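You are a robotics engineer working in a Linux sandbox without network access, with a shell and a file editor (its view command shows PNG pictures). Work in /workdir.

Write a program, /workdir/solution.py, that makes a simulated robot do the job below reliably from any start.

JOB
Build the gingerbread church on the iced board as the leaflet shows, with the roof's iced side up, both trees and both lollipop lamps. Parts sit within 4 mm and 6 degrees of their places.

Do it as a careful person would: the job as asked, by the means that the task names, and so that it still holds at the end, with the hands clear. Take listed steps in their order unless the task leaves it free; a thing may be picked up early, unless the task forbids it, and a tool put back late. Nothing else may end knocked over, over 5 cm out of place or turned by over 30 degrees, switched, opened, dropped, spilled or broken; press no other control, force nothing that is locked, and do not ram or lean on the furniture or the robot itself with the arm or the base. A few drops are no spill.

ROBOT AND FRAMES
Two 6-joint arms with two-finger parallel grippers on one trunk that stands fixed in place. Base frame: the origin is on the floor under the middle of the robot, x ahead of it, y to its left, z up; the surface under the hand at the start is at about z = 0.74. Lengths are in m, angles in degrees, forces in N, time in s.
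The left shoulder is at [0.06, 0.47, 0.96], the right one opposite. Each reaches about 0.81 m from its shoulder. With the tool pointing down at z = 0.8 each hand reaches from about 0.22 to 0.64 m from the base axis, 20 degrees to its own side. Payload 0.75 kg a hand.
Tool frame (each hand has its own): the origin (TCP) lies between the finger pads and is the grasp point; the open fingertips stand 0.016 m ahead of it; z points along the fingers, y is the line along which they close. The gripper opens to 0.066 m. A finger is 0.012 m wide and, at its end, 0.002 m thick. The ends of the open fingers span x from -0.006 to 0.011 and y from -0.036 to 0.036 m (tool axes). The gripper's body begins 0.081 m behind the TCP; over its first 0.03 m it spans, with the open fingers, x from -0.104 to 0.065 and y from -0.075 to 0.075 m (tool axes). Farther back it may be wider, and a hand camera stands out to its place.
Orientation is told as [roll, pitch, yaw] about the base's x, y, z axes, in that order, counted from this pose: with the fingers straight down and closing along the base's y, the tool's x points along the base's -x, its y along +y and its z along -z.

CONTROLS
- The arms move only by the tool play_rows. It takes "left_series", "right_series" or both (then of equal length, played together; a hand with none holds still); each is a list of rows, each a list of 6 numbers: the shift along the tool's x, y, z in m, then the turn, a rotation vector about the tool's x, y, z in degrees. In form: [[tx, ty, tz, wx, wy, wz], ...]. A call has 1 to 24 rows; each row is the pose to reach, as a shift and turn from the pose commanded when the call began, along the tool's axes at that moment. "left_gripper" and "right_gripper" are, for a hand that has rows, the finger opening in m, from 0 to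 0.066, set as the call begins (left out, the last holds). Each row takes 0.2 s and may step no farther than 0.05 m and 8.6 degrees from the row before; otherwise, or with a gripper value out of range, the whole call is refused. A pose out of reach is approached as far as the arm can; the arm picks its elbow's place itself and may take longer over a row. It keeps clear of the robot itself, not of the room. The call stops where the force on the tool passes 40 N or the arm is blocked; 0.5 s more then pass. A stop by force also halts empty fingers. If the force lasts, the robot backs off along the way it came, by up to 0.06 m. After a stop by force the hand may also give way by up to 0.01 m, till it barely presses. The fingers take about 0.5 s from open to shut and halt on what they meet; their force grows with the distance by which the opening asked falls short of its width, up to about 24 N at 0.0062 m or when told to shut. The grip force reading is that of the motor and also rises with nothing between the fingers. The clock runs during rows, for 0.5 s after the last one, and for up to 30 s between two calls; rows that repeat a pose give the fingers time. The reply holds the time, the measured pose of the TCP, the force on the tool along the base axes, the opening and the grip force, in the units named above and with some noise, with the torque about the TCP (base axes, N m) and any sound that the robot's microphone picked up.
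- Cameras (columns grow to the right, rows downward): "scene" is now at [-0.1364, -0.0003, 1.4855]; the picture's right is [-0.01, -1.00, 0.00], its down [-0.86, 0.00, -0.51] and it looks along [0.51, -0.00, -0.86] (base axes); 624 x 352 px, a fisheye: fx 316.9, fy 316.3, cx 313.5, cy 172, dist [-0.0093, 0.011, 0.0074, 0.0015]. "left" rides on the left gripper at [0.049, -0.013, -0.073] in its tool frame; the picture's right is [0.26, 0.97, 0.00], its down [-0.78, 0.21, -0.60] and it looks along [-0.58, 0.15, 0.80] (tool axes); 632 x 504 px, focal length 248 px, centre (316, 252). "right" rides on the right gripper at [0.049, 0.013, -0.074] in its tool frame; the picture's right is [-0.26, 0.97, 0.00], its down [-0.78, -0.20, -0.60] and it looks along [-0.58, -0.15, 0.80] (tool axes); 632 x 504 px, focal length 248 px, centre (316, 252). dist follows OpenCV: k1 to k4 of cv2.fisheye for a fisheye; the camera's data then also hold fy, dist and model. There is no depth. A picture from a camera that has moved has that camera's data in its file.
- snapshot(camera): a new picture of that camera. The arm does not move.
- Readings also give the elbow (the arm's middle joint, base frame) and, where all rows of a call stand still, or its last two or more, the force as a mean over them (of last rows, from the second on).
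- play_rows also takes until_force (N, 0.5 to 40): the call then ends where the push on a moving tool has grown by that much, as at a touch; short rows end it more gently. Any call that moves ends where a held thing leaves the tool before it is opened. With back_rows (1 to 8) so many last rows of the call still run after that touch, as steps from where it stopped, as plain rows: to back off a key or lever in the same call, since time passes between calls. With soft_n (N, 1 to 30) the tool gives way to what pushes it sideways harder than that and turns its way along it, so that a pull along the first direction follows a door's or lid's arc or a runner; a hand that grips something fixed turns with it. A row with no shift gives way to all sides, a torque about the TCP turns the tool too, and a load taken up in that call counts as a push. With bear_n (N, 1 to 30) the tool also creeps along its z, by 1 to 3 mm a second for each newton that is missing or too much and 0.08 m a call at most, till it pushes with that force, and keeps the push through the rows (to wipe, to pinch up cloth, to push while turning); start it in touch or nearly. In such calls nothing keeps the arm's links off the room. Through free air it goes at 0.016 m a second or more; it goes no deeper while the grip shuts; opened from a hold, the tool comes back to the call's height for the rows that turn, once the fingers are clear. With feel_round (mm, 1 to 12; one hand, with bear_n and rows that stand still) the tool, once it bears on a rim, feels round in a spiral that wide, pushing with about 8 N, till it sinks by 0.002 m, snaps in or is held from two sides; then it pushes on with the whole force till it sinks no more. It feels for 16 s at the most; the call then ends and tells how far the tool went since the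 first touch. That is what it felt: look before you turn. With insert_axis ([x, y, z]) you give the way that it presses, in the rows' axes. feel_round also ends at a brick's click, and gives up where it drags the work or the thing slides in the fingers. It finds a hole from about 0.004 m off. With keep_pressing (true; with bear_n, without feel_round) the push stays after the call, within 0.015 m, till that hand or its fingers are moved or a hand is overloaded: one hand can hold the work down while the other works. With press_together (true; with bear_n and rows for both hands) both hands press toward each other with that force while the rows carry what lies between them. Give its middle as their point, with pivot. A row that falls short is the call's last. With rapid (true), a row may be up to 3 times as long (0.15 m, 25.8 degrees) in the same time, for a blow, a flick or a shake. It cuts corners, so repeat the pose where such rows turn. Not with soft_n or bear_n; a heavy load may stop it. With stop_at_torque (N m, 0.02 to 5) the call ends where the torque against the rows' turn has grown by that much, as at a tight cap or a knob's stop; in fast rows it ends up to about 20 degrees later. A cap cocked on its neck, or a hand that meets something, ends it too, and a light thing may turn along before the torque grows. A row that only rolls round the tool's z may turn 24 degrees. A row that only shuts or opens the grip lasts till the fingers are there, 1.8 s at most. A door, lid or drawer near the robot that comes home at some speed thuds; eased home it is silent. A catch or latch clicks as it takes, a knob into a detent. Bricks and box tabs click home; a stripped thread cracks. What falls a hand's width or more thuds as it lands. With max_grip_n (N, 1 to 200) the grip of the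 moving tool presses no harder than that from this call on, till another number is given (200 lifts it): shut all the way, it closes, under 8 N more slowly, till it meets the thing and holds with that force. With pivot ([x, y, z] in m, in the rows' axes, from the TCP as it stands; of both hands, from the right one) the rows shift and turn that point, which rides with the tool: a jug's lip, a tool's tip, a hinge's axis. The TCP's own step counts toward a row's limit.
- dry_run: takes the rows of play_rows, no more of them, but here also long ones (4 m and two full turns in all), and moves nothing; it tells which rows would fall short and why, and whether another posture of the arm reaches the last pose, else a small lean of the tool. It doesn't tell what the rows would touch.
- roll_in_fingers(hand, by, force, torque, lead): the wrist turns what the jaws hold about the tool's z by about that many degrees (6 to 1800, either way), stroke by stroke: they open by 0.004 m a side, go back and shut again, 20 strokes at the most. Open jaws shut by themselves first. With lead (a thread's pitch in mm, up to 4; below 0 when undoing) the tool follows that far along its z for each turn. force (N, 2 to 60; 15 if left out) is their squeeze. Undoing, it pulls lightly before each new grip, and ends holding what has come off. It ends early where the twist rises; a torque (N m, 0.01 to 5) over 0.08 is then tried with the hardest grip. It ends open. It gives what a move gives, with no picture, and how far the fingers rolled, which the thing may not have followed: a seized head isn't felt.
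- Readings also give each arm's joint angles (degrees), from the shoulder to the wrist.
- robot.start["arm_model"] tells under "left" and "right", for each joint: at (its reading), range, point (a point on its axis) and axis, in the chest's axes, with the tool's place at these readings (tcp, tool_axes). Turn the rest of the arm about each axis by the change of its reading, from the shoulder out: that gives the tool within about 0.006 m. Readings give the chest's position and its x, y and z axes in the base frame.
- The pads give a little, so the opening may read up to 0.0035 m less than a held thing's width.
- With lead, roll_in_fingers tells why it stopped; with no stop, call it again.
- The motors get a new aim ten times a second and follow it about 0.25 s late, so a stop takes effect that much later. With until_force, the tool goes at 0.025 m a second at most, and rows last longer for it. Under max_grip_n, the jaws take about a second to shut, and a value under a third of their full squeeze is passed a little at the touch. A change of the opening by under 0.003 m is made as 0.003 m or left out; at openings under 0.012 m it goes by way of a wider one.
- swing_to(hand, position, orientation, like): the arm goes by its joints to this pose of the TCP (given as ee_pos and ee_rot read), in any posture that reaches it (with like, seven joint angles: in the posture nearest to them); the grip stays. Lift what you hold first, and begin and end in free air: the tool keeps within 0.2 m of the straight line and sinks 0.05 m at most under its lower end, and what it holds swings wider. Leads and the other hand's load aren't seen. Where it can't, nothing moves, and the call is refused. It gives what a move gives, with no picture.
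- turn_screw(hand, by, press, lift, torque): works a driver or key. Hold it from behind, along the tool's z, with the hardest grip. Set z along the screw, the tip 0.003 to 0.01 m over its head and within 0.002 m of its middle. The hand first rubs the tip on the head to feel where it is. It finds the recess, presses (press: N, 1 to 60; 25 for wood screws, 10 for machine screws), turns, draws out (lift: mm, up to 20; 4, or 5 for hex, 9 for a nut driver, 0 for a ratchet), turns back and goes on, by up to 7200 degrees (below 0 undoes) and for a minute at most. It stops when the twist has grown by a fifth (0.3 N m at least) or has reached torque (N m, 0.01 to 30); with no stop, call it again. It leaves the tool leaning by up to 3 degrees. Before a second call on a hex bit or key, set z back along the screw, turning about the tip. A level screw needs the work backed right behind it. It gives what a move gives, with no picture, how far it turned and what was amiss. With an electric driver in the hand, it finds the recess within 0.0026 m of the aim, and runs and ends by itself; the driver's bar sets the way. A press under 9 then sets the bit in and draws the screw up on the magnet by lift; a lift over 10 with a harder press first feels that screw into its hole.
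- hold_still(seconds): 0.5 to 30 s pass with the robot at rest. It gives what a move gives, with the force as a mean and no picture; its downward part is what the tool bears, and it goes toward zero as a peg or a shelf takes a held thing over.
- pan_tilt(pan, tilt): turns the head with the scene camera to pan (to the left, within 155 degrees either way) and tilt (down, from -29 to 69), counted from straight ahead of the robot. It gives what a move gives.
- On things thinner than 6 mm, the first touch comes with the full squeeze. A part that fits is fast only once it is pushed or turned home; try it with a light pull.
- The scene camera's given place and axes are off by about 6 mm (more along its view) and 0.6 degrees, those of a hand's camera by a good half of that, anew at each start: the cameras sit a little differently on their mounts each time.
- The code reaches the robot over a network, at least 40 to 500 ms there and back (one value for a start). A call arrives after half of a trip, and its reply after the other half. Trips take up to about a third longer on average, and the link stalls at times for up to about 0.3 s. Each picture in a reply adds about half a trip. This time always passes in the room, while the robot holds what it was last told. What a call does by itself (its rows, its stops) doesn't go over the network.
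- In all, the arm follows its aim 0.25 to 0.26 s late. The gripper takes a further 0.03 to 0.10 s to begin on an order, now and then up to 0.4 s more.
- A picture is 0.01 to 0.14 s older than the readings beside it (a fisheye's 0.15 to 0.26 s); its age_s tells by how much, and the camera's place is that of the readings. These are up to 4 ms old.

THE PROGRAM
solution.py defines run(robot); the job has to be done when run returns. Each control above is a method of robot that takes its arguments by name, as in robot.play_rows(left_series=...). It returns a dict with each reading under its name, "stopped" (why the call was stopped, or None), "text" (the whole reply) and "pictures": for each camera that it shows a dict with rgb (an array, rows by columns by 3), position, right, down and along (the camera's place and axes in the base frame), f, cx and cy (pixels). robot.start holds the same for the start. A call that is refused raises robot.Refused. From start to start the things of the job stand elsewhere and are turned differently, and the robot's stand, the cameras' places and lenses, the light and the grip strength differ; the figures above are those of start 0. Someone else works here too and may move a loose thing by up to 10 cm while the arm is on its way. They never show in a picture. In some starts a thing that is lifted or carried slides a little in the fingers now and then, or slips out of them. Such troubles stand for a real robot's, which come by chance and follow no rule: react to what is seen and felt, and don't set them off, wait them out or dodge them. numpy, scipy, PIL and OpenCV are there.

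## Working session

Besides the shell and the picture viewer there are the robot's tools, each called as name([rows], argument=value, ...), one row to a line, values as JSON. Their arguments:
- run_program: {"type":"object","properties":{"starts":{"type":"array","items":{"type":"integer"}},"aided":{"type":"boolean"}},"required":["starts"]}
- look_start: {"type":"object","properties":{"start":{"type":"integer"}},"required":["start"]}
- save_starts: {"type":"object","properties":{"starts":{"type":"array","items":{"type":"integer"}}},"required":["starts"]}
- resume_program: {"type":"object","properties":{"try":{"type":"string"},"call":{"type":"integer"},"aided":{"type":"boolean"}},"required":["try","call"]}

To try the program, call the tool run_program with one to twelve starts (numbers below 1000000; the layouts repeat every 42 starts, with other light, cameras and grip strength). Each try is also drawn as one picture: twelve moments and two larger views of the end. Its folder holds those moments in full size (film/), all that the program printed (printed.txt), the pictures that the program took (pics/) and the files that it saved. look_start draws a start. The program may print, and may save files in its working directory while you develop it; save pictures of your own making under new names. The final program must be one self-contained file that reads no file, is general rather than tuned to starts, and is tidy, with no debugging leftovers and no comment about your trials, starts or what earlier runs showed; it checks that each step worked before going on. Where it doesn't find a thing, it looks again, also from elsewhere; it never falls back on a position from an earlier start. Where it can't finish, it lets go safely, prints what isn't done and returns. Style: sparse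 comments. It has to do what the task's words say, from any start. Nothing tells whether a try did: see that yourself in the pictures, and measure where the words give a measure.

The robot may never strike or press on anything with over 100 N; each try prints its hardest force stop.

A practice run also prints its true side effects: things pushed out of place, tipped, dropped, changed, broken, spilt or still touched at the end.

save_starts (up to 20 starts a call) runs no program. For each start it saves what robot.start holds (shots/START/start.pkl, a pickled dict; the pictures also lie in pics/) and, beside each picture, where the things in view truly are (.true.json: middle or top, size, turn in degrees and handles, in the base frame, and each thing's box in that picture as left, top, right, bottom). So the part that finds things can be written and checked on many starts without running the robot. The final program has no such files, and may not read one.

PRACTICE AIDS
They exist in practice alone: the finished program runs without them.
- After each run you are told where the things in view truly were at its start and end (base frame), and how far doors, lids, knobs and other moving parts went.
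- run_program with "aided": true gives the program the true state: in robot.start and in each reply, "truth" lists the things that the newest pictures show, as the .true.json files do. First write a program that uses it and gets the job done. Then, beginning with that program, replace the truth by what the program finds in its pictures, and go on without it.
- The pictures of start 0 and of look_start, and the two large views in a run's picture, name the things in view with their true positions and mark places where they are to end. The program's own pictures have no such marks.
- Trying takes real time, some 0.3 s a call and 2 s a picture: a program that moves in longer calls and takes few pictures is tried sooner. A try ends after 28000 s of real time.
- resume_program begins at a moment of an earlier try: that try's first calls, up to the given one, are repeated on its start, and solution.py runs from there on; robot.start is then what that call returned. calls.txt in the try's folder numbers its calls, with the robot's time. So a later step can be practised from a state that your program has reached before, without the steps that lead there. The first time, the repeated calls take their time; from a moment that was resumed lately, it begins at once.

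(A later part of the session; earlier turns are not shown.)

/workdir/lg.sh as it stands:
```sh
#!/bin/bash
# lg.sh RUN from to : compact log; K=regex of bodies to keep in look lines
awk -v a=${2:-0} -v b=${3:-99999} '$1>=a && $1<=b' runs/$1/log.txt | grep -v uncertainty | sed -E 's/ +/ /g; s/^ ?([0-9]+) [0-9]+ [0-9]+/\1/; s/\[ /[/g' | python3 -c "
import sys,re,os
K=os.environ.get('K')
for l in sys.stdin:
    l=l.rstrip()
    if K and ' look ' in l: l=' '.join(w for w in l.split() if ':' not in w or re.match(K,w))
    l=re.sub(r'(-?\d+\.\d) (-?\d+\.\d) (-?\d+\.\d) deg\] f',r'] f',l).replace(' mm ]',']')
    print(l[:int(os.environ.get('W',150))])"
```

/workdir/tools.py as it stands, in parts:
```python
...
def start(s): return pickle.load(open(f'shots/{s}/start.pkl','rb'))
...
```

run_program(starts=[52,56,60,70,80,81,45,47], aided=true)

```text
start 52: the program ran to its end; ended at 1551 s after 589 calls; force stops 0; side effects: none; picture: runs/058_start52/film.png
truly, at the start (base frame, m): iced cake board middle [0.474, 0.139, 0.751], turned -90.0 degrees; gingerbread gable middle [0.51, 0.53, 0.804], turned 0.0 degrees; nave wall middle [0.51, 0.396, 0.781], turned 0.0 degrees; roof panel middle [0.34, 0.53, 0.785], turned 0.0 degrees; tower wall middle [0.522, -0.067, 0.81], turned 0.0 degrees; tower wall middle [0.522, -0.201, 0.81], turned 0.0 degrees; cookie tree half middle [0.407, -0.067, 0.779], turned 0.0 degrees; cookie tree half middle [0.407, -0.201, 0.785], turned 0.0 degrees; lollipop middle [0.323, 0.317, 0.757], turned -32.0 degrees; gingerbread gable middle [0.51, 0.464, 0.804], turned 0.0 degrees; nave wall middle [0.51, 0.33, 0.781], turned 0.0 degrees; roof panel middle [0.34, 0.464, 0.785], turned 0.0 degrees; tower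 wall middle [0.522, -0.133, 0.81], turned 0.0 degrees; tower wall middle [0.522, -0.267, 0.81], turned 0.0 degrees; cookie tree half middle [0.407, -0.133, 0.779], turned 0.0 degrees; cookie tree half middle [0.407, -0.267, 0.785], turned 0.0 degrees
truly, at the end (base frame, m): iced cake board middle [0.358, 0.139, 0.751], turned -90.0 degrees; gingerbread gable middle [0.51, 0.53, 0.804], turned 0.0 degrees; nave wall middle [0.51, 0.396, 0.781], turned 0.0 degrees; roof panel middle [0.34, 0.53, 0.785], turned 0.0 degrees; tower wall middle [0.522, -0.067, 0.81], turned 0.0 degrees; tower wall middle [0.522, -0.201, 0.81], turned 0.0 degrees; cookie tree half middle [0.407, -0.067, 0.779], turned 0.0 degrees; cookie tree half middle [0.407, -0.201, 0.785], turned 0.0 degrees; lollipop middle [0.292, 0.191, 0.784], turned -20.0 degrees; gingerbread gable middle [0.51, 0.464, 0.804], turned 0.0 degrees; nave wall middle [0.51, 0.33, 0.781], turned 0.0 degrees; roof panel middle [0.34, 0.464, 0.785], turned 0.0 degrees; tower wall middle [0.522, -0.133, 0.81], turned 0.0 degrees; tower wall middle [0.522, -0.267, 0.81], turned 0.0 degrees; cookie tree half middle [0.407, -0.133, 0.779], turned 0.0 degrees; cookie tree half middle [0.407, -0.267, 0.785], turned 0.0 degrees
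calls 589 real 1085 s cpu 221

start 56: the program ran to its end; ended at 1533 s after 544 calls; force stops 0; side effects: none; picture: runs/058_start56/film.png
truly, at the start (base frame, m): iced cake board middle [0.459, -0.025, 0.751], turned -89.0 degrees; gingerbread gable middle [0.51, 0.38, 0.804], turned 0.0 degrees; nave wall middle [0.51, 0.246, 0.781], turned 0.0 degrees; roof panel middle [0.34, 0.38, 0.785], turned 0.0 degrees; tower wall middle [0.532, -0.215, 0.81], turned 1.0 degrees; tower wall middle [0.534, -0.349, 0.81], turned 1.0 degrees; cookie tree half middle [0.417, -0.216, 0.779], turned 1.0 degrees; cookie tree half middle [0.419, -0.35, 0.785], turned 1.0 degrees; lollipop middle [0.361, 0.123, 0.749], turned 100.0 degrees; gingerbread gable middle [0.51, 0.314, 0.804], turned 0.0 degrees; nave wall middle [0.51, 0.18, 0.781], turned 0.0 degrees; roof panel middle [0.34, 0.314, 0.785], turned 0.0 degrees; tower wall middle [0.533, -0.281, 0.81], turned 1.0 degrees; tower wall middle [0.534, -0.415, 0.81], turned 1.0 degrees; cookie tree half middle [0.418, -0.282, 0.779], turned 1.0 degrees; cookie tree half middle [0.419, -0.416, 0.785], turned 1.0 degrees
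truly, at the end (base frame, m): iced cake board middle [0.362, -0.021, 0.751], turned -88.0 degrees; gingerbread gable middle [0.51, 0.38, 0.804], turned 0.0 degrees; nave wall middle [0.51, 0.246, 0.781], turned 0.0 degrees; roof panel middle [0.34, 0.379, 0.785], turned 0.0 degrees; tower wall middle [0.532, -0.215, 0.81], turned 1.0 degrees; tower wall middle [0.534, -0.349, 0.81], turned 1.0 degrees; cookie tree half middle [0.417, -0.216, 0.779], turned 1.0 degrees; cookie tree half middle [0.419, -0.35, 0.785], turned 1.0 degrees; lollipop middle [0.272, 0.111, 0.754], turned -49.0 degrees; gingerbread gable middle [0.51, 0.314, 0.804], turned 0.0 degrees; nave wall middle [0.512, 0.18, 0.781], turned 0.0 degrees; roof panel middle [0.34, 0.313, 0.785], turned 0.0 degrees; tower wall middle [0.533, -0.281, 0.81], turned 1.0 degrees; tower wall middle [0.534, -0.415, 0.81], turned 1.0 degrees; cookie tree half middle [0.418, -0.282, 0.779], turned 1.0 degrees; cookie tree half middle [0.419, -0.416, 0.785], turned 1.0 degrees
calls 544 real 1128 s cpu 268

start 60: the program ran to its end; ended at 339 s after 143 calls; force stops 0; side effects: none; picture: runs/058_start60/film.png
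truly, at the start (base frame, m): iced cake board middle [0.386, 0.13, 0.751], turned -177.0 degrees; gingerbread gable middle [0.46, 0.53, 0.804], turned 0.0 degrees; nave wall middle [0.46, 0.396, 0.781], turned 0.0 degrees; roof panel middle [0.29, 0.53, 0.785], turned 0.0 degrees; tower wall middle [0.492, -0.072, 0.81], turned 2.0 degrees; tower wall middle [0.496, -0.205, 0.81], turned 2.0 degrees; cookie tree half middle [0.377, -0.075, 0.779], turned 2.0 degrees; cookie tree half middle [0.381, -0.209, 0.785], turned 2.0 degrees; gingerbread gable middle [0.46, 0.464, 0.804], turned 0.0 degrees; nave wall middle [0.46, 0.33, 0.781], turned 0.0 degrees; roof panel middle [0.29, 0.464, 0.785], turned 0.0 degrees; tower wall middle [0.494, -0.138, 0.81], turned 2.0 degrees; tower wall middle [0.498, -0.271, 0.81], turned 2.0 degrees; cookie tree half middle [0.379, -0.141, 0.779], turned 2.0 degrees; cookie tree half middle [0.383, -0.275, 0.785], turned 2.0 degrees; lollipop middle [0.347, 0.311, 0.751], turned 7.0 degrees
truly, at the end (base frame, m): iced cake board middle [0.386, 0.13, 0.751], turned -177.0 degrees; gingerbread gable middle [0.46, 0.53, 0.804], turned 0.0 degrees; nave wall middle [0.46, 0.396, 0.781], turned 0.0 degrees; roof panel middle [0.29, 0.53, 0.785], turned 0.0 degrees; tower wall middle [0.492, -0.072, 0.81], turned 2.0 degrees; tower wall middle [0.496, -0.205, 0.81], turned 2.0 degrees; cookie tree half middle [0.377, -0.075, 0.779], turned 2.0 degrees; cookie tree half middle [0.381, -0.209, 0.785], turned 2.0 degrees; lollipop middle [0.275, 0.492, 0.757], turned -114.0 degrees; gingerbread gable middle [0.46, 0.464, 0.804], turned 0.0 degrees; nave wall middle [0.46, 0.33, 0.781], turned 0.0 degrees; roof panel middle [0.29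, 0.464, 0.785], turned 0.0 degrees; tower wall middle [0.494, -0.138, 0.81], turned 2.0 degrees; tower wall middle [0.498, -0.271, 0.81], turned 2.0 degrees; cookie tree half middle [0.379, -0.141, 0.779], turned 2.0 degrees; cookie tree half middle [0.383, -0.275, 0.785], turned 2.0 degrees
Trying again: no way to carry the lollipop
Trying again: no way to carry the lollipop
Trying again: no way to carry the lollipop
Trying again: no way to carry the lollipop
Trying again: no way to carry the lollipop
Trying again: no way to carry the lollipop
Trying again: no way to carry the lollipop
Giving up: the lollipop could not be put in its place
Not done: lollipop is not in its place.
calls 143 real 430 s cpu 100

start 70: the program ran to its end; ended at 1571 s after 599 calls; force stops 0; side effects: none; picture: runs/058_start70/film.png
truly, at the start (base frame, m): iced cake board middle [0.489, 0.032, 0.751], turned -88.0 degrees; gingerbread gable middle [0.51, 0.43, 0.804], turned 0.0 degrees; nave wall middle [0.51, 0.296, 0.781], turned 0.0 degrees; roof panel middle [0.34, 0.43, 0.785], turned 0.0 degrees; tower wall middle [0.534, -0.166, 0.81], turned 2.0 degrees; tower wall middle [0.54, -0.299, 0.81], turned 2.0 degrees; cookie tree half middle [0.419, -0.17, 0.779], turned 2.0 degrees; cookie tree half middle [0.425, -0.304, 0.785], turned 2.0 degrees; lollipop middle [0.298, 0.191, 0.751], turned 145.0 degrees; gingerbread gable middle [0.51, 0.364, 0.804], turned 0.0 degrees; nave wall middle [0.51, 0.23, 0.781], turned 0.0 degrees; roof panel middle [0.34, 0.364, 0.785], turned 0.0 degrees; tower wall middle [0.537, -0.232, 0.81], turned 2.0 degrees; tower wall middle [0.543, -0.365, 0.81], turned 2.0 degrees; cookie tree half middle [0.422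, -0.236, 0.779], turned 2.0 degrees; cookie tree half middle [0.428, -0.37, 0.785], turned 2.0 degrees
truly, at the end (base frame, m): iced cake board middle [0.367, 0.043, 0.751], turned -80.0 degrees; gingerbread gable middle [0.51, 0.43, 0.804], turned 0.0 degrees; nave wall middle [0.51, 0.296, 0.781], turned 0.0 degrees; roof panel middle [0.34, 0.43, 0.785], turned 0.0 degrees; tower wall middle [0.534, -0.166, 0.81], turned 2.0 degrees; tower wall middle [0.54, -0.299, 0.81], turned 2.0 degrees; cookie tree half middle [0.419, -0.17, 0.779], turned 2.0 degrees; cookie tree half middle [0.425, -0.304, 0.785], turned 2.0 degrees; lollipop middle [0.278, 0.138, 0.784], turned -99.0 degrees; gingerbread gable middle [0.51, 0.364, 0.804], turned 0.0 degrees; nave wall middle [0.51, 0.23, 0.781], turned 0.0 degrees; roof panel middle [0.34, 0.364, 0.785], turned 0.0 degrees; tower wall middle [0.537, -0.232, 0.81], turned 2.0 degrees; tower wall middle [0.543, -0.365, 0.81], turned 2.0 degrees; cookie tree half middle [0.422, -0.236, 0.779], turned 2.0 degrees; cookie tree half middle [0.428, -0.37, 0.785], turned 2.0 degrees
calls 599 real 1124 s cpu 222

start 80: the program ran to its end; ended at 1392 s after 577 calls; force stops 0; side effects: none; picture: runs/058_start80/film.png
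truly, at the start (base frame, m): iced cake board middle [0.505, 0.13, 0.751], turned -90.0 degrees; gingerbread gable middle [0.56, 0.53, 0.804], turned 0.0 degrees; nave wall middle [0.56, 0.396, 0.781], turned 0.0 degrees; roof panel middle [0.39, 0.53, 0.785], turned 0.0 degrees; tower wall middle [0.585, -0.061, 0.81], turned 6.0 degrees; tower wall middle [0.598, -0.194, 0.81], turned 6.0 degrees; cookie tree half middle [0.471, -0.072, 0.779], turned 6.0 degrees; cookie tree half middle [0.484, -0.205, 0.785], turned 6.0 degrees; lollipop middle [0.379, 0.307, 0.757], turned 89.0 degrees; gingerbread gable middle [0.56, 0.464, 0.804], turned 0.0 degrees; nave wall middle [0.56, 0.33, 0.781], turned 0.0 degrees; roof panel middle [0.39, 0.464, 0.785], turned 0.0 degrees; tower wall middle [0.592, -0.126, 0.81], turned 6.0 degrees; tower wall middle [0.605, -0.26, 0.81], turned 6.0 degrees; cookie tree half middle [0.477, -0.138, 0.779], turned 6.0 degrees; cookie tree half middle [0.49, -0.271, 0.785], turned 6.0 degrees
truly, at the end (base frame, m): iced cake board middle [0.394, 0.131, 0.751], turned -91.0 degrees; gingerbread gable middle [0.561, 0.531, 0.804], turned -1.0 degrees; nave wall middle [0.56, 0.397, 0.781], turned -1.0 degrees; roof panel middle [0.391, 0.533, 0.785], turned 0.0 degrees; tower wall middle [0.585, -0.061, 0.81], turned 6.0 degrees; tower wall middle [0.598, -0.194, 0.81], turned 6.0 degrees; cookie tree half middle [0.471, -0.072, 0.779], turned 6.0 degrees; cookie tree half middle [0.484, -0.205, 0.785], turned 6.0 degrees; lollipop middle [0.326, 0.24, 0.784], turned -74.0 degrees; gingerbread gable middle [0.56, 0.465, 0.804], turned -1.0 degrees; nave wall middle [0.559, 0.331, 0.781], turned -1.0 degrees; roof panel middle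 [0.39, 0.467, 0.785], turned 0.0 degrees; tower wall middle [0.592, -0.126, 0.81], turned 6.0 degrees; tower wall middle [0.605, -0.26, 0.81], turned 6.0 degrees; cookie tree half middle [0.477, -0.138, 0.779], turned 6.0 degrees; cookie tree half middle [0.49, -0.271, 0.785], turned 6.0 degrees
calls 577 real 1063 s cpu 208

start 81: the program ran to its end; ended at 410 s after 163 calls; force stops 0; side effects: none; picture: runs/058_start81/film.png
truly, at the start (base frame, m): iced cake board middle [0.474, 0.181, 0.751], turned -89.0 degrees; gingerbread gable middle [0.51, 0.58, 0.804], turned 0.0 degrees; nave wall middle [0.51, 0.446, 0.781], turned 0.0 degrees; roof panel middle [0.34, 0.58, 0.785], turned 0.0 degrees; tower wall middle [0.535, -0.014, 0.81], turned -1.0 degrees; tower wall middle [0.531, -0.147, 0.81], turned -1.0 degrees; cookie tree half middle [0.42, -0.011, 0.779], turned -1.0 degrees; cookie tree half middle [0.416, -0.145, 0.785], turned -1.0 degrees; gingerbread gable middle [0.51, 0.514, 0.804], turned 0.0 degrees; nave wall middle [0.51, 0.38, 0.781], turned 0.0 degrees; roof panel middle [0.34, 0.514, 0.785], turned 0.0 degrees; tower wall middle [0.533, -0.08, 0.81], turned -1.0 degrees; tower wall middle [0.53, -0.213, 0.81], turned -1.0 degrees; cookie tree half middle [0.418, -0.077, 0.779], turned -1.0 degrees; cookie tree half middle [0.415, -0.211, 0.785], turned -1.0 degrees; lollipop middle [0.321, 0.38, 0.757], turned -34.0 degrees
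truly, at the end (base frame, m): iced cake board middle [0.35, 0.181, 0.751], turned -89.0 degrees; gingerbread gable middle [0.51, 0.58, 0.804], turned 0.0 degrees; nave wall middle [0.51, 0.446, 0.781], turned 0.0 degrees; roof panel middle [0.34, 0.58, 0.785], turned 0.0 degrees; tower wall middle [0.535, -0.014, 0.81], turned -1.0 degrees; tower wall middle [0.531, -0.147, 0.81], turned -1.0 degrees; cookie tree half middle [0.416, -0.145, 0.785], turned -1.0 degrees; lollipop middle [0.304, 0.546, 0.757], turned -86.0 degrees; gingerbread gable middle [0.51, 0.514, 0.804], turned 0.0 degrees; nave wall middle [0.51, 0.38, 0.781], turned 0.0 degrees; roof panel middle [0.34, 0.514, 0.785], turned 0.0 degrees; tower wall middle [0.533, -0.08, 0.81], turned -1.0 degrees; tower wall middle [0.53, -0.213, 0.81], turned -1.0 degrees; cookie tree half middle [0.418, -0.077, 0.779], turned -1.0 degrees; cookie tree half middle [0.415, -0.211, 0.785], turned -1.0 degrees; peppermint stick middle [0.34, 0.445, 0.762], turned 0.0 degrees
Trying again: no way to carry the lollipop
Trying again: no way to carry the lollipop
Trying again: no way to carry the lollipop
Trying again: no way to carry the lollipop
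Trying again: no way to carry the lollipop
Trying again: no way to carry the lollipop
Trying again: no way to carry the lollipop
Giving up: the lollipop could not be put in its place
Not done: lollipop sits askew.
Not done: lollipop is not in its place.
calls 163 real 480 s cpu 107

start 45: the program ran to its end; ended at 1050 s after 389 calls; force stops 0; side effects: church lamp is still touched; picture: runs/058_start45/film.png
truly, at the start (base frame, m): iced cake board middle [0.405, 0.03, 0.751], turned -90.0 degrees; gingerbread gable middle [0.46, 0.43, 0.804], turned 0.0 degrees; nave wall middle [0.46, 0.296, 0.781], turned 0.0 degrees; roof panel middle [0.29, 0.43, 0.785], turned 0.0 degrees; tower wall middle [0.506, -0.162, 0.81], turned 5.0 degrees; tower wall middle [0.517, -0.296, 0.81], turned 5.0 degrees; cookie tree half middle [0.391, -0.172, 0.779], turned 5.0 degrees; cookie tree half middle [0.402, -0.306, 0.785], turned 5.0 degrees; lollipop middle [0.267, 0.218, 0.757], turned -19.0 degrees; gingerbread gable middle [0.46, 0.364, 0.804], turned 0.0 degrees; nave wall middle [0.46, 0.23, 0.781], turned 0.0 degrees; roof panel middle [0.29, 0.364, 0.785], turned 0.0 degrees; tower wall middle [0.511, -0.228, 0.81], turned 5.0 degrees; tower wall middle [0.523, -0.362, 0.81], turned 5.0 degrees; cookie tree half middle [0.397, -0.238, 0.779], turned 5.0 degrees; cookie tree half middle [0.408, -0.371, 0.785], turned 5.0 degrees
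truly, at the end (base frame, m): iced cake board middle [0.334, 0.031, 0.751], turned -90.0 degrees; gingerbread gable middle [0.46, 0.43, 0.804], turned 0.0 degrees; nave wall middle [0.46, 0.296, 0.781], turned 0.0 degrees; roof panel middle [0.29, 0.43, 0.785], turned 0.0 degrees; tower wall middle [0.506, -0.162, 0.81], turned 5.0 degrees; tower wall middle [0.517, -0.296, 0.81], turned 5.0 degrees; cookie tree half middle [0.391, -0.172, 0.779], turned 5.0 degrees; cookie tree half middle [0.402, -0.306, 0.785], turned 5.0 degrees; lollipop middle [0.377, 0.457, 1.051], turned -134.0 degrees; gingerbread gable middle [0.46, 0.364, 0.804], turned 0.0 degrees; nave wall middle [0.46, 0.23, 0.781], turned 0.0 degrees; roof panel middle [0.29, 0.364, 0.785], turned 0.0 degrees; tower wall middle [0.511, -0.228, 0.81], turned 5.0 degrees; tower wall middle [0.523, -0.362, 0.81], turned 5.0 degrees; cookie tree half middle [0.397, -0.238, 0.779], turned 5.0 degrees; cookie tree half middle [0.408, -0.371, 0.785], turned 5.0 degrees
calls 389 real 916 s cpu 204

start 47: the program ran to its end; ended at 573 s after 241 calls; force stops 0; side effects: none; picture: runs/058_start47/film.png
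truly, at the start (base frame, m): iced cake board middle [0.36, 0.137, 0.751], turned 93.0 degrees; gingerbread gable middle [0.46, 0.53, 0.804], turned 0.0 degrees; nave wall middle [0.46, 0.396, 0.781], turned 0.0 degrees; roof panel middle [0.29, 0.53, 0.785], turned 0.0 degrees; tower wall middle [0.484, -0.073, 0.81], turned -3.0 degrees; tower wall middle [0.478, -0.207, 0.81], turned -3.0 degrees; cookie tree half middle [0.369, -0.068, 0.779], turned -3.0 degrees; cookie tree half middle [0.363, -0.202, 0.785], turned -3.0 degrees; lollipop middle [0.25, 0.33, 0.782], turned -90.0 degrees; gingerbread gable middle [0.46, 0.464, 0.804], turned 0.0 degrees; nave wall middle [0.46, 0.33, 0.781], turned 0.0 degrees; roof panel middle [0.29, 0.464, 0.785], turned 0.0 degrees; tower wall middle [0.481, -0.139, 0.81], turned -3.0 degrees; tower wall middle [0.474, -0.273, 0.81], turned -3.0 degrees; cookie tree half middle [0.366, -0.134, 0.779], turned -3.0 degrees; cookie tree half middle [0.36, -0.268, 0.785], turned -3.0 degrees
truly, at the end (base frame, m): iced cake board middle [0.36, 0.137, 0.751], turned 93.0 degrees; gingerbread gable middle [0.46, 0.53, 0.804], turned 0.0 degrees; nave wall middle [0.46, 0.396, 0.781], turned 0.0 degrees; roof panel middle [0.29, 0.531, 0.785], turned 0.0 degrees; tower wall middle [0.484, -0.073, 0.81], turned -3.0 degrees; tower wall middle [0.478, -0.207, 0.81], turned -3.0 degrees; cookie tree half middle [0.363, -0.202, 0.785], turned -3.0 degrees; lollipop middle [0.485, 0.44, 0.757], turned -91.0 degrees; gingerbread gable middle [0.46, 0.464, 0.804], turned 0.0 degrees; nave wall middle [0.46, 0.33, 0.781], turned 0.0 degrees; roof panel middle [0.29, 0.465, 0.785], turned 0.0 degrees; tower wall middle [0.481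, -0.139, 0.81], turned -3.0 degrees; tower wall middle [0.474, -0.273, 0.81], turned -3.0 degrees; cookie tree half middle [0.366, -0.134, 0.779], turned -3.0 degrees; cookie tree half middle [0.36, -0.268, 0.785], turned -3.0 degrees; lollipop middle [0.43, 0.084, 0.784], turned 63.0 degrees
calls 241 real 603 s cpu 121
```

```bash
cd /workdir; for r in runs/058_start*; do grep -H RESULT $r/log.txt | sed -E 's/runs.058_start//; s/.log.txt: */ /; s/ +/ /g; s/\[ /[/g' | awk '{$3="";$4="";$5="";print}' ; done | sort -k3,3n -s | cut -c1-150; grep -E 'FAILED|PROBLEM|!!|NOVIEW|calibrate False|Trace' runs/058_start*/log.txt | sed -E 's/runs.058_start//; s/.log.txt: */ /; s/ +/ /g' | grep -v 'no way to carry' | cut -c1-150
```

```text
45 78    0 before [0.9 0.53 2.35] [0.32 -0.07] after [1.85 -2.15] true -
45 223    0 before [-0.34 -0.26 1.07] [0.12 -0.08] after [-8.62 0.76] true [4.3 1.6 -1.3] tilt 10 yaw 75.0
52 115    0 before [-0.47 -0.1 2.16] [0.03 -0.21] after [-2.73 -2.16] true [4.5 0.6 -0.1] tilt 4 yaw -28.0
52 338    0 before [0.68 -0.19 1.48] [-0.02 -0.39] after [-0.31 -0.36] true -
52 589    0 before [-0.36 0.35 1.37] [0.01 -0.08] after [-2.09 -3.66] true -
70 381    0 before [-0.38 -0.89 1.39] [0.08 0.11] after [-7.98 -3.96] true -
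70 467    0 before [-0. 1.49 1.58] [0.61 0.18] after [2.56 2.32] true -
80 379    0 before [1.03 0.42 1.2 ] [-0.02 0.06] after [-0.05 0.12] true -
80 419    0 before [0.51 -0.6 1.66] [0.26 0.08] after [-5.42 -6.91] true [-3.8 0.1 0.2] tilt 9 yaw -64.0
80 498    0 before [0.16 -0.21 1.86] [0.4 -0.18] after [0.37 -0.36] true [-4.3 0.1 -0.3] tilt 0 yaw -70.0
56 161    1 before [1.85 -0.28 -0.15] [3.02 -0.09] after [8.82 -0.12] true -
56 204    1 before [0.56 -0.97 2.63] [2.85 -0.02] after [6.24 0.44] true [4.5 -1.7 -0.1] tilt 7 yaw 137.0
56 367    1 before [0.22 2.5 -0.15] [3.07 -0.45] after [4.37 2.38] true [5.4 -0.9 -0.3] tilt 6 yaw 133.0
56 406    1 before [-0.58 1.47 -0.97] [3.32 -0.39] after [8.92 0.14] true -
60 95    1 before [0.06 -0.09 0.62] [2.99 -0.06] after [2.79 -1.27] true [0.7 5.8 -0.2] tilt 3 yaw 48.0
70 556    1 before [1.67 -0.17 -0.09] [2.98 -0.13] after [6.32 0. ] true -
80 174    1 before [1.07 0.75 0.2 ] [2.99 0.01] after [4.64 0.31] true [-3.9 0.2 -0.2] tilt 5 yaw -76.0
80 536    1 before [0.72 0.84 -0.17] [3.27 -0.11] after [8.02 1.94] true -
45 185    2 before [0.54 0.06 1.28] [3.04 -0.02] after [8.29 0.54] true -
52 377    2 before [1.65 1.12 1.12] [3.02 -0.25] after [8.3 1.69] true [5.2 1.3 0. ] tilt 10 yaw -24.0
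52 422    2 before [0.74 -0.15 0.89] [3.11 0.2 ] after [4.85 0.7 ] true -
56 326    2 before [1.25 -0.85 1.3 ] [1.18 -0.28] after [1.82 -3.6 ] true -
70 118    2 before [0.71 0.12 0.93] [3.08 0.25] after [8.57 -0.89] true -
70 238    2 before [1.65 -0.59 1.76] [2.92 0.21] after [8.71 1.96] true [6.6 0.3 -0.4] tilt 9 yaw -103.0
70 512    2 before [0.18 -1.65 1.15] [3.03 0.24] after [3.22 -0.9 ] true [6.9 1. -0.8] tilt 4 yaw -102.0
70 599    2 before [-0.01 0.1 0.63] [3.31 -0.14] after [8.7 1.03] true [7.9 0.8 -0.2] tilt 9 yaw -99.0
80 259    2 before [1.92 0.95 1.23] [3.03 -0.12] after [6.9 1.25] true [-3.9 0.5 -0. ] tilt 7 yaw -77.0
80 343    2 before [0.56 0.1 0.4 ] [3.16 0.13] after [4.2 0.2] true [-3.9 0.1 -0.1] tilt 5 yaw -67.0
80 577    2 before [0.79 -0.67 0.7 ] [3.15 0.16] after [2.93 -0.18] true [-3.9 0.3 -0. ] tilt 4 yaw -74.0
45 142    3 before [1.66 -0.25 0.26] [3.13 0.08] after [4.37 0.24] true [4.3 3. -0.4] tilt 5 yaw 75.0
45 265    3 before [1.23 -0.59 -0.29] [3.32 0.07] after [8.27 -1.36] true -
45 305    3 before [0.93 -0.33 -0.09] [3.22 -0.09] after [8.83 1.23] true [3.8 2.3 -0.7] tilt 9 yaw 71.0
47 75    3 before [1.53 -0.3 0.33] [3.24 -0.02] after [9.49 -1.34] true -
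47 118    3 before [1.01 -0.1 -0.52] [3.31 0.01] after [8.67 0.56] true [1.5 -1.5 -0.1] tilt 9 yaw 1.0
47 157    3 before [1.38 0.16 0.85] [2.95 -0.09] after [9.92 1.56] true [1.1 -1.2 0.1] tilt 10 yaw 62.0
47 227    3 before [1.78 -1.18 -0.22] [3.12 0.19] after [8.94 -0.28] true -
52 463    3 before [1.3 0.48 0.03] [3.21 0.2 ] after [6.03 -1.06] true [5. 0.6 0.2] tilt 8 yaw -22.0
56 451    3 before [2.4 2.11 2.63] [2.9 -0.51] after [0.31 -0.06] true [-12.3 23.4 -30.2] tilt 99 yaw -49.0
70 157    3 before [1.4 -0.42 -0.08] [3.06 -0.09] after [5.12 0.19] true [7.3 0.2 -0.8] tilt 5 yaw -107.0
70 197    3 before [1.15 -0.47 0.07] [3.37 -0.06] after [9.09 -1.21] true -
81 116    3 before [1.81 -0.17 -0.36] [3.05 0.15] after [9.07 -0.22] true -
52 220    4 before [1.36 0.67 0.52] [4.11 -0.17] after [8.17 -0.19] true [4.4 0.4 0.2] tilt 9 yaw -31.0
52 258    4 before [0.75 1.03 0.02] [4.14 -0.09] after [8.63 1.89] true -
56 245    4 before [0.11 0.62 0.22] [4.1 -0.05] after [8.61 0.37] true -
56 285    4 before [0.54 -0.53 -0.44] [4.24 0.29] after [6.4 -0.32] true [4.8 -1.5 0.5] tilt 6 yaw 131.0
56 543    4 before [1.49 -0.63 1.36] [3.97 0.21] after [9.48 0.57] true -
70 343    4 before [0.89 0.34 -0. ] [4.07 0.19] after [8.75 1.82] true [7.5 0.6 -0.7] tilt 8 yaw -99.0
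80 110    4 before [-0.3 -0.44 0.14] [4.12 0.1 ] after [8.78 1.65] true -
80 458    4 before [1.73 -1.78 -0.25] [3.79 0.42] after [8.56 -1.34] true -
45 349    5 before [3.13 -1.27 -0.15] [2.77 0.31] after [8.45 -0.94] true -
52 178    5 before [0.78 0.4 0.51] [3.12 -0.11] after [7.66 -0.85] true -
52 298    5 before [0.63 0.7 -0.46] [3.25 -0.12] after [8.2 0.92] true [4.1 0.2 0.5] tilt 10 yaw -27.0
52 506    5 before [-0.39 1.57 -0.11] [3.58 -0.1 ] after [2.72 1.59] true -
52 550    5 before [1.71 0.5 -0.95] [2.98 -0.28] after [4.54 0.51] true [4.1 0.9 -0.2] tilt 5 yaw -20.0
56 494    5 before [0.18 -0.23 -0.44] [3.24 0.03] after [9.99 2.38] true -
70 302    5 before [-0.06 0.22 -1.14] [3.24 0.11] after [9.21 2.99] true -
70 427    5 before [0.16 1.25 0.14] [3.36 -0.39] after [4.55 0.07] true [7.6 0.8 -0.3] tilt 5 yaw -99.0
80 218    5 before [1.31 0.66 -1.39] [3.08 -0.09] after [8.62 1.65] true -
80 302    5 before [1.35 0.79 -0.03] [3.02 0.01] after [8.63 -0.65] true -
45 36 124 287 FAILED in close_on the board is not where it was
45 36 124 287 FAILED in draw_board_near the board is not where it was
45 378 1012 897 !! play_rows stopped in row 8 (left hand): the held thing left the tool; the commanded pose is now the measured one None ['stopped in 
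45 379 1013 898 FAILED in line the left arm stopped: stopped in row 8 (left hand): the held thing left the tool; the commanded pose is now the measure
45 379 1013 898 FAILED in seat the left arm stopped: stopped in row 8 (left hand): the held thing left the tool; the commanded pose is now the measure
45 379 1013 898 PROBLEM the left arm stopped: stopped in row 8 (left hand): the held thing left the tool; the commanded pose is now the measured one
45 386 1039 909 FAILED in close_on no free way for the left arm
45 386 1039 909 FAILED in take no free way for the left arm
45 386 1039 909 PROBLEM no free way for the left arm
45 389 1050 916 FAILED in close_on no free way for the left arm
45 389 1050 916 FAILED in take no free way for the left arm
45 389 1050 916 PROBLEM no free way for the left arm
47 177 420 493 FAILED in peck a straight move is out of reach
47 178 422 494 FAILED in seat a straight move is out of reach
47 178 422 494 PROBLEM a straight move is out of reach
47 234 565 599 !! play_rows None None ["left hand out of reach, approached as far as the arm can: row 6 (row 6: the arm can't take that pose from this
47 235 565 599 FAILED in watch the left arm stopped: out of reach
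47 235 565 599 FAILED in confirm the left arm stopped: out of reach
47 235 565 599 PROBLEM the left arm stopped: out of reach
47 236 567 600 PROBLEM no free way for the left arm
47 237 568 600 PROBLEM no free way for the left arm
47 238 569 601 PROBLEM no free way for the left arm
47 239 570 602 PROBLEM no free way for the left arm
47 240 572 602 PROBLEM no free way for the left arm
47 241 573 603 PROBLEM no free way for the left arm
60 29 77 179 watch NOVIEW (7.3s)
60 31 82 185 watch NOVIEW (6.1s)
60 33 85 191 watch NOVIEW (6.0s)
60 33 85 191 calibrate False (83.9s)
70 29 96 216 watch NOVIEW (6.4s)
```

```bash
cd /workdir && for r in 52 56 70 80; do grep -E 'RESULT|confirm lollipop' runs/058_start$r/log.txt | grep tilt | awk '{t="";for(i=1;i<=NF;i++) if($i=="tilt") t=$(i+1); printf "%s%s@%s ", ($4=="RESULT"?"R":"c"), t, $2}'; echo; done; K='lo2' W=150 ./lg.sh 058_start56 424 451 | grep -v grip; K='lo2' W=250 ./lg.sh 058_start45 368 381; K='lo2' W=330 ./lg.sh 058_start47 168 178;  K='lo2' W=500 ./lg.sh 058_start47 230 237
```

```text
c90@131 c90@144 c90@248 c4@325 R4@325 c4@510 c9@616 R9@616 c9@718 c10@806 R10@806 c10@924 c10@1008 R10@1008 c10@1136 c8@1229 R8@1229 c8@1351 c5@1455 R5@1455 
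c90@211 c90@278 c90@505 c7@607 R7@607 c8@721 c6@818 R6@818 c8@942 c6@1031 R6@1031 c6@1139 c99@1252 R99@1252 c99@1407 
c74@120 c83@210 c83@345 c5@435 R5@435 c6@553 c9@639 R9@639 c9@811 c8@902 R8@902 c9@1011 c5@1128 R5@1128 c6@1240 c4@1345 R4@1345 c4@1468 c9@1570 R9@1570 
c90@146 c90@150 c90@303 c90@307 c83@368 c5@459 R5@459 c9@569 c7@661 R7@661 c8@769 c5@858 R5@858 c5@952 c9@1027 R9@1027 c10@1133 c0@1215 R0@1215 c0@1309 c4@1392 R4@1392 
425 look r lo21:60/56 lo22:63/115
425 measure_held lollipop in hand [3.3 -2.2 57.2 mm 47.2 172.2 -2.1 deg] true-est [6. -1.6 1.7] tilt 10 yaw 137.0 (17.8s)
426 line l off [0.0 -1.2 0.7] f [0.7 -0.1 2.3] part [0.2 0.1 13.0 mm -0.0 -0.0 -0.1 deg]
427 look r lo21:63/47 lo22:65/113
428 line l off [-0.1 -1.1 0.3] f [0.2 -1.2 2.2] part [0.4 -0.0 12.6 mm 0.1 -0.0 -0.0 deg]
429 sink part [1.3 0.1 6.2 mm 0.2 -0.2 0.0 deg] step 6.8 f [-0.3 -0.1 3.1]
430 sink part [0.9 -0.6 4.3 mm 0.0 -0.1 -0.2 deg] step 1.5 f [-0.3 1.5 3.4]
431 sink part [0.9 -0.5 3.1 mm 0.0 -0.1 -0.2 deg] step 1.5 f [0.1 0.7 3.8]
432 sink part [1.5 -0.5 1.2 mm 0.1 -0.3 -0.5 deg] step 1.5 f [0.1 0.4 2.2]
433 sink part [1.4 -0.9 1.0 mm -0.0 -0.2 -0.6 deg] step 1.5 f [0.8 0.9 5. ]
434 sink part [2.3 0.3 -0.6 mm 0.2 -0.5 -0.6 deg] step 2.0 f [0.4 0.7 4.4]
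434 peck lollipop 9 through (6.9s)
435 look r lo21:67/23 lo22:60/112
436 line l off [0.2 -0.6 1.2] f [-1.9 4.5 1.5] part [2.1 -0.5 -1.0 mm 1.6 2.2 -0.6 deg]
437 line l off [1.1 -1.2 2.7] f [-1. 1.2 3.4] part [3.0 0.7 -1.5 mm 1.8 1.9 -0.7 deg]
441 line l off [-0.3 0.2 -0.2] f [0.4 -0.3 -3.6]
442 look r lo21:12/99 lo22:58/108
443 look l lo21:16/52 lo22:71/18
446 look l lo21:6/86 lo22:75/69 (5.2s)
448 look l lo21:12/106 lo22:82/23
451 look l lo21:18/100 lo22:75/20 (4.4s)
451 confirm lollipop False true-est [-12.3 23.1 -30.1] tilt 99 yaw -49.0 (19.9s)
451 RESULT 3 before [2.4 2.11 2.63] [2.9 -0.51] after [0.31 -0.06] true [-12.3 23.4 -30.2] tilt 99 yaw -49.0
368 line l off [0.7 0.1 0.8] f [1.5 -0.3 1.8] part [0.2 0.6 12.6 mm -0.0 -0.2 -0.2 deg]
369 look r lo21:51/50 lo22:58/114
370 sink part [0.7 -0.1 5.4 mm -0.0 -0.3 -0.1 deg] step 6.7 f [0.7 -0.2 2.5]
371 sink part [0.3 -0.5 2.3 mm -0.0 -0.1 -0.1 deg] step 1.5 f [-0.1 1.4 2.1]
372 sink part [0.6 -0.2 1.2 mm -0.0 -0.1 -0.1 deg] step 1.5 f [0.8 1. 2.7]
373 sink part [0.6 -0.1 -0.1 mm -0.0 -0.1 -0.1 deg] step 1.5 f [0.6 0. 1.7]
374 sink part [0.9 -0.5 -1.3 mm -0.0 -0.2 -0.1 deg] step 1.5 f [0.9 0.2 2.4]
375 sink part [0.4 -0.8 -2.4 mm 0.0 -0.3 -0.1 deg] step 2.0 f [0.6 -1.8 2.5]
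375 peck lollipop 9 through (6.2s)
376 look r lo21:55/35 lo22:55/115
377 line l off [0.2 -0.2 0.1] f [3.7 -4.6 -2.2] part [0.6 -0.6 -2.1 mm 3.0 0.7 0.1 deg]
378 !! play_rows stopped in row 8 (left hand): the held thing left the tool; the commanded pose is now the measured one None ['stopped in row 8 (left hand): the held thing left the tool; the commanded pose is now the measured one'] [0.2567, 0.1347, 0
379 anchor left adrift False off [-0.02 0. -0.03 0.03 0.13 -0.03]
379 FAILED in line the left arm stopped: stopped in row 8 (left hand): the held thing left the tool; the commanded pose is now the measured one
379 FAILED in seat the left arm stopped: stopped in row 8 (left hand): the held thing left the tool; the commanded pose is now the measured one
379 PROBLEM the left arm stopped: stopped in row 8 (left hand): the held thing left the tool; the commanded pose is now the measured one
168 line l off [-0.4 0.1 1.0] f [-0.4 -0.8 -4.6] part [1.4 2.8 20.1 mm 4.9 -7.6 2.1 deg]
169 look l lo21:67/42 lo22:64/57
172 look r lo21:60/66 lo22:64/50
174 look r lo21:56/120 lo22:66/50
177 look r lo21:64/19 lo22:48/77
177 measure_held lollipop in hand [1.5 -0.1 55.9 mm 3.2 -134.2 -0.2 deg] true-est [1.9 -1.7 -1. ] tilt 8 yaw 1.0 (22.1s)
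177 FAILED in peck a straight move is out of reach
178 line l off [0.4 -0.2 0.8] f [1.7 -1.2 -0.6] part [-1.1 -1.8 27.4 mm 3.3 -7.5 1.9 deg]
178 FAILED in seat a straight move is out of reach
178 PROBLEM a straight move is out of reach
231 look l lo22:4/81
233 look l lo22:25/87
234 !! play_rows None None ["left hand out of reach, approached as far as the arm can: row 6 (row 6: the arm can't take that pose from this posture; short by 0.01 m and 6.0 degrees)"] [0.1936, 0.49, 1.3] [0.3718, -0.4528, 1.0735]
235 anchor left adrift False off [1.49 -0.11 -0.02 -0.94 -0.17 0.77]
235 FAILED in watch the left arm stopped: out of reach
235 FAILED in confirm the left arm stopped: out of reach
235 PROBLEM the left arm stopped: out of reach
236 PROBLEM no free way for the left arm
237 PROBLEM no free way for the left arm
```

```bash
cd /workdir && cat src/d_kin.py; cat > solution.py <<'EOF'
def run(robot):
    print({k:v for k,v in robot.start.items() if k.startswith('left')})
EOF
```

```text
# ---------------------------------------------------------------- arm kinematics

SHOULDER = {'left': np.array([0.06, 0.47, 0.96]), 'right': np.array([0.06, -0.47, 0.96])}
READING_SIGN = {'left': np.array([-1, 1, 1, -1, 1, -1]), 'right': np.ones(6)}
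LOWEST, HIGHEST = np.array([-150, -95, 20, -168, 12, -168]) * DEG, np.array([150, 66, 172, 168, 121, 168]) * DEG
UPPER_ARM, BEND, FOREARM, WRIST = np.hypot(0.05955, 0.3), np.arctan2(0.05955, 0.3), 0.3, 0.1997
DOWN = np.diag([-1.0, 1, -1, 1])


def links(side, q):
    """The frame of each joint; the last one is the tool."""
    a = q / DEG
    waist = moved(turn('z', a[0]), SHOULDER[side])
    shoulder = waist @ turn('y', a[1])
    elbow = shoulder @ shift(59.55, 0, 300) @ turn('y', a[2])
    roll = elbow @ shift(z=FOREARM / MM) @ turn('z', a[3])
    wrist = roll @ turn('y', a[4])
    return waist, shoulder, elbow, roll, wrist, wrist @ turn('z', a[5]) @ shift(z=WRIST / MM)


def forward(side, q):
    return links(side, q)[-1]


def joint_twists(side, q):
    return np.array([adjoint(T)[:, k] for T, k in zip(links(side, q), (2, 1, 1, 2, 1, 2))]).T


def weight_torques(side, q):
    """What the weights of upper arm, forearm and hand put on each joint, in kg m."""
    frames, twists = links(side, q), joint_twists(side, q)
    masses = (1, 0.8, (0.03, 0, 0.2)), (2, 0.8, (0, 0, 0.17)), (5, 1, (-0.015, 0, -0.11))
    return sum(mass * (np.arange(6) <= k) * (np.cross(twists[:3].T, apply(frames[k], np.array(at)))[:, 2] + twists[5])
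               for k, mass, at in masses)


def inverse(side, T):
    """Joint angles for tool poses (any leading shape), and the margin in degrees to the nearest limit."""
    w = T[..., :3, 3] - WRIST * T[..., :3, 2] - SHOULDER[side]
    waist = np.arctan2(w[..., 1], w[..., 0])
    cosine = (dot(w, w) - UPPER_ARM ** 2 - FOREARM ** 2) / (2 * UPPER_ARM * FOREARM)
    fold = np.arccos(np.clip(cosine, -1, 1))
    slope = np.arctan2(norm(w[..., :2]), w[..., 2]) - np.arctan2(FOREARM * np.sin(fold), UPPER_ARM + FOREARM * np.cos(fold))
    c, s, cp, sp = np.cos(waist), np.sin(waist), np.cos(slope + fold), np.sin(slope + fold)
    M = np.stack([c * cp, s * cp, -sp, -s, c, 0 * c, c * sp, s * sp, cp], -1).reshape(c.shape + (3, 3)) @ T[..., :3, :3]
    q = np.stack([waist, slope - BEND, fold + BEND, np.arctan2(M[..., 1, 2], M[..., 0, 2]),
                  np.arccos(np.clip(M[..., 2, 2], -1, 1)), np.arctan2(M[..., 2, 1], -M[..., 2, 0])], -1)
    return q, np.minimum(q - LOWEST, HIGHEST - q).min(-1) / DEG - 100 * np.maximum(cosine - 1, 0)


def read_tool(reply, side):
    roll, pitch, yaw = reply[side + '_ee_rot']
    return moved(turn('z', yaw) @ turn('y', pitch) @ turn('x', roll) @ DOWN, reply[side + '_ee_pos'])


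def read_camera(data):
    u, _, v = np.linalg.svd(np.array([data['right'], data['down'], data['along']]).T)
    return pose(u @ v, data['position'])
```

resume_program(try="058_start47", call=235, aided=true)

```text
start 47: the program ran to its end; ended at 565 s after 0 calls; force stops 0; side effects: none; picture: runs/059_start47/film.png
truly, at the start (base frame, m): iced cake board middle [0.36, 0.137, 0.751], turned 93.0 degrees; gingerbread gable middle [0.46, 0.53, 0.804], turned 0.0 degrees; nave wall middle [0.46, 0.396, 0.781], turned 0.0 degrees; roof panel middle [0.29, 0.53, 0.785], turned 0.0 degrees; tower wall middle [0.484, -0.073, 0.81], turned -3.0 degrees; tower wall middle [0.478, -0.207, 0.81], turned -3.0 degrees; cookie tree half middle [0.369, -0.068, 0.779], turned -3.0 degrees; cookie tree half middle [0.363, -0.202, 0.785], turned -3.0 degrees; lollipop middle [0.25, 0.33, 0.782], turned -90.0 degrees; gingerbread gable middle [0.46, 0.464, 0.804], turned 0.0 degrees; nave wall middle [0.46, 0.33, 0.781], turned 0.0 degrees; roof panel middle [0.29, 0.464, 0.785], turned 0.0 degrees; tower wall middle [0.481, -0.139, 0.81], turned -3.0 degrees; tower wall middle [0.474, -0.273, 0.81], turned -3.0 degrees; cookie tree half middle [0.366, -0.134, 0.779], turned -3.0 degrees; cookie tree half middle [0.36, -0.268, 0.785], turned -3.0 degrees
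truly, at the end (base frame, m): iced cake board middle [0.36, 0.137, 0.751], turned 93.0 degrees; gingerbread gable middle [0.46, 0.53, 0.804], turned 0.0 degrees; nave wall middle [0.46, 0.396, 0.781], turned 0.0 degrees; roof panel middle [0.29, 0.531, 0.785], turned 0.0 degrees; tower wall middle [0.484, -0.073, 0.81], turned -3.0 degrees; tower wall middle [0.478, -0.207, 0.81], turned -3.0 degrees; cookie tree half middle [0.363, -0.202, 0.785], turned -3.0 degrees; lollipop middle [0.485, 0.44, 0.757], turned -91.0 degrees; gingerbread gable middle [0.46, 0.464, 0.804], turned 0.0 degrees; nave wall middle [0.46, 0.33, 0.781], turned 0.0 degrees; roof panel middle [0.29, 0.465, 0.785], turned 0.0 degrees; tower wall middle [0.481, -0.139, 0.81], turned -3.0 degrees; tower wall middle [0.474, -0.273, 0.81], turned -3.0 degrees; cookie tree half middle [0.366, -0.134, 0.779], turned -3.0 degrees; cookie tree half middle [0.36, -0.268, 0.785], turned -3.0 degrees; peppermint stick middle [0.29, 0.395, 0.762], turned 0.0 degrees
{'left_ee_pos': [0.1932, 0.4904, 1.3006], 'left_ee_rot': [2.6, -40.6, 5.0], 'left_ft_force': [-0.1, -0.1, -0.5], 'left_torque': [0.0, -0.01, -0.06], 'left_opening': 0.0655, 'left_gripper_force': 0.0, 'left_joint angles': [-0.7, -46.0, 0.0, 82.6, -5.5, 103.0, 2.0], 'left_elbow': [-0.114, 0.4678, 1.211]}
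```

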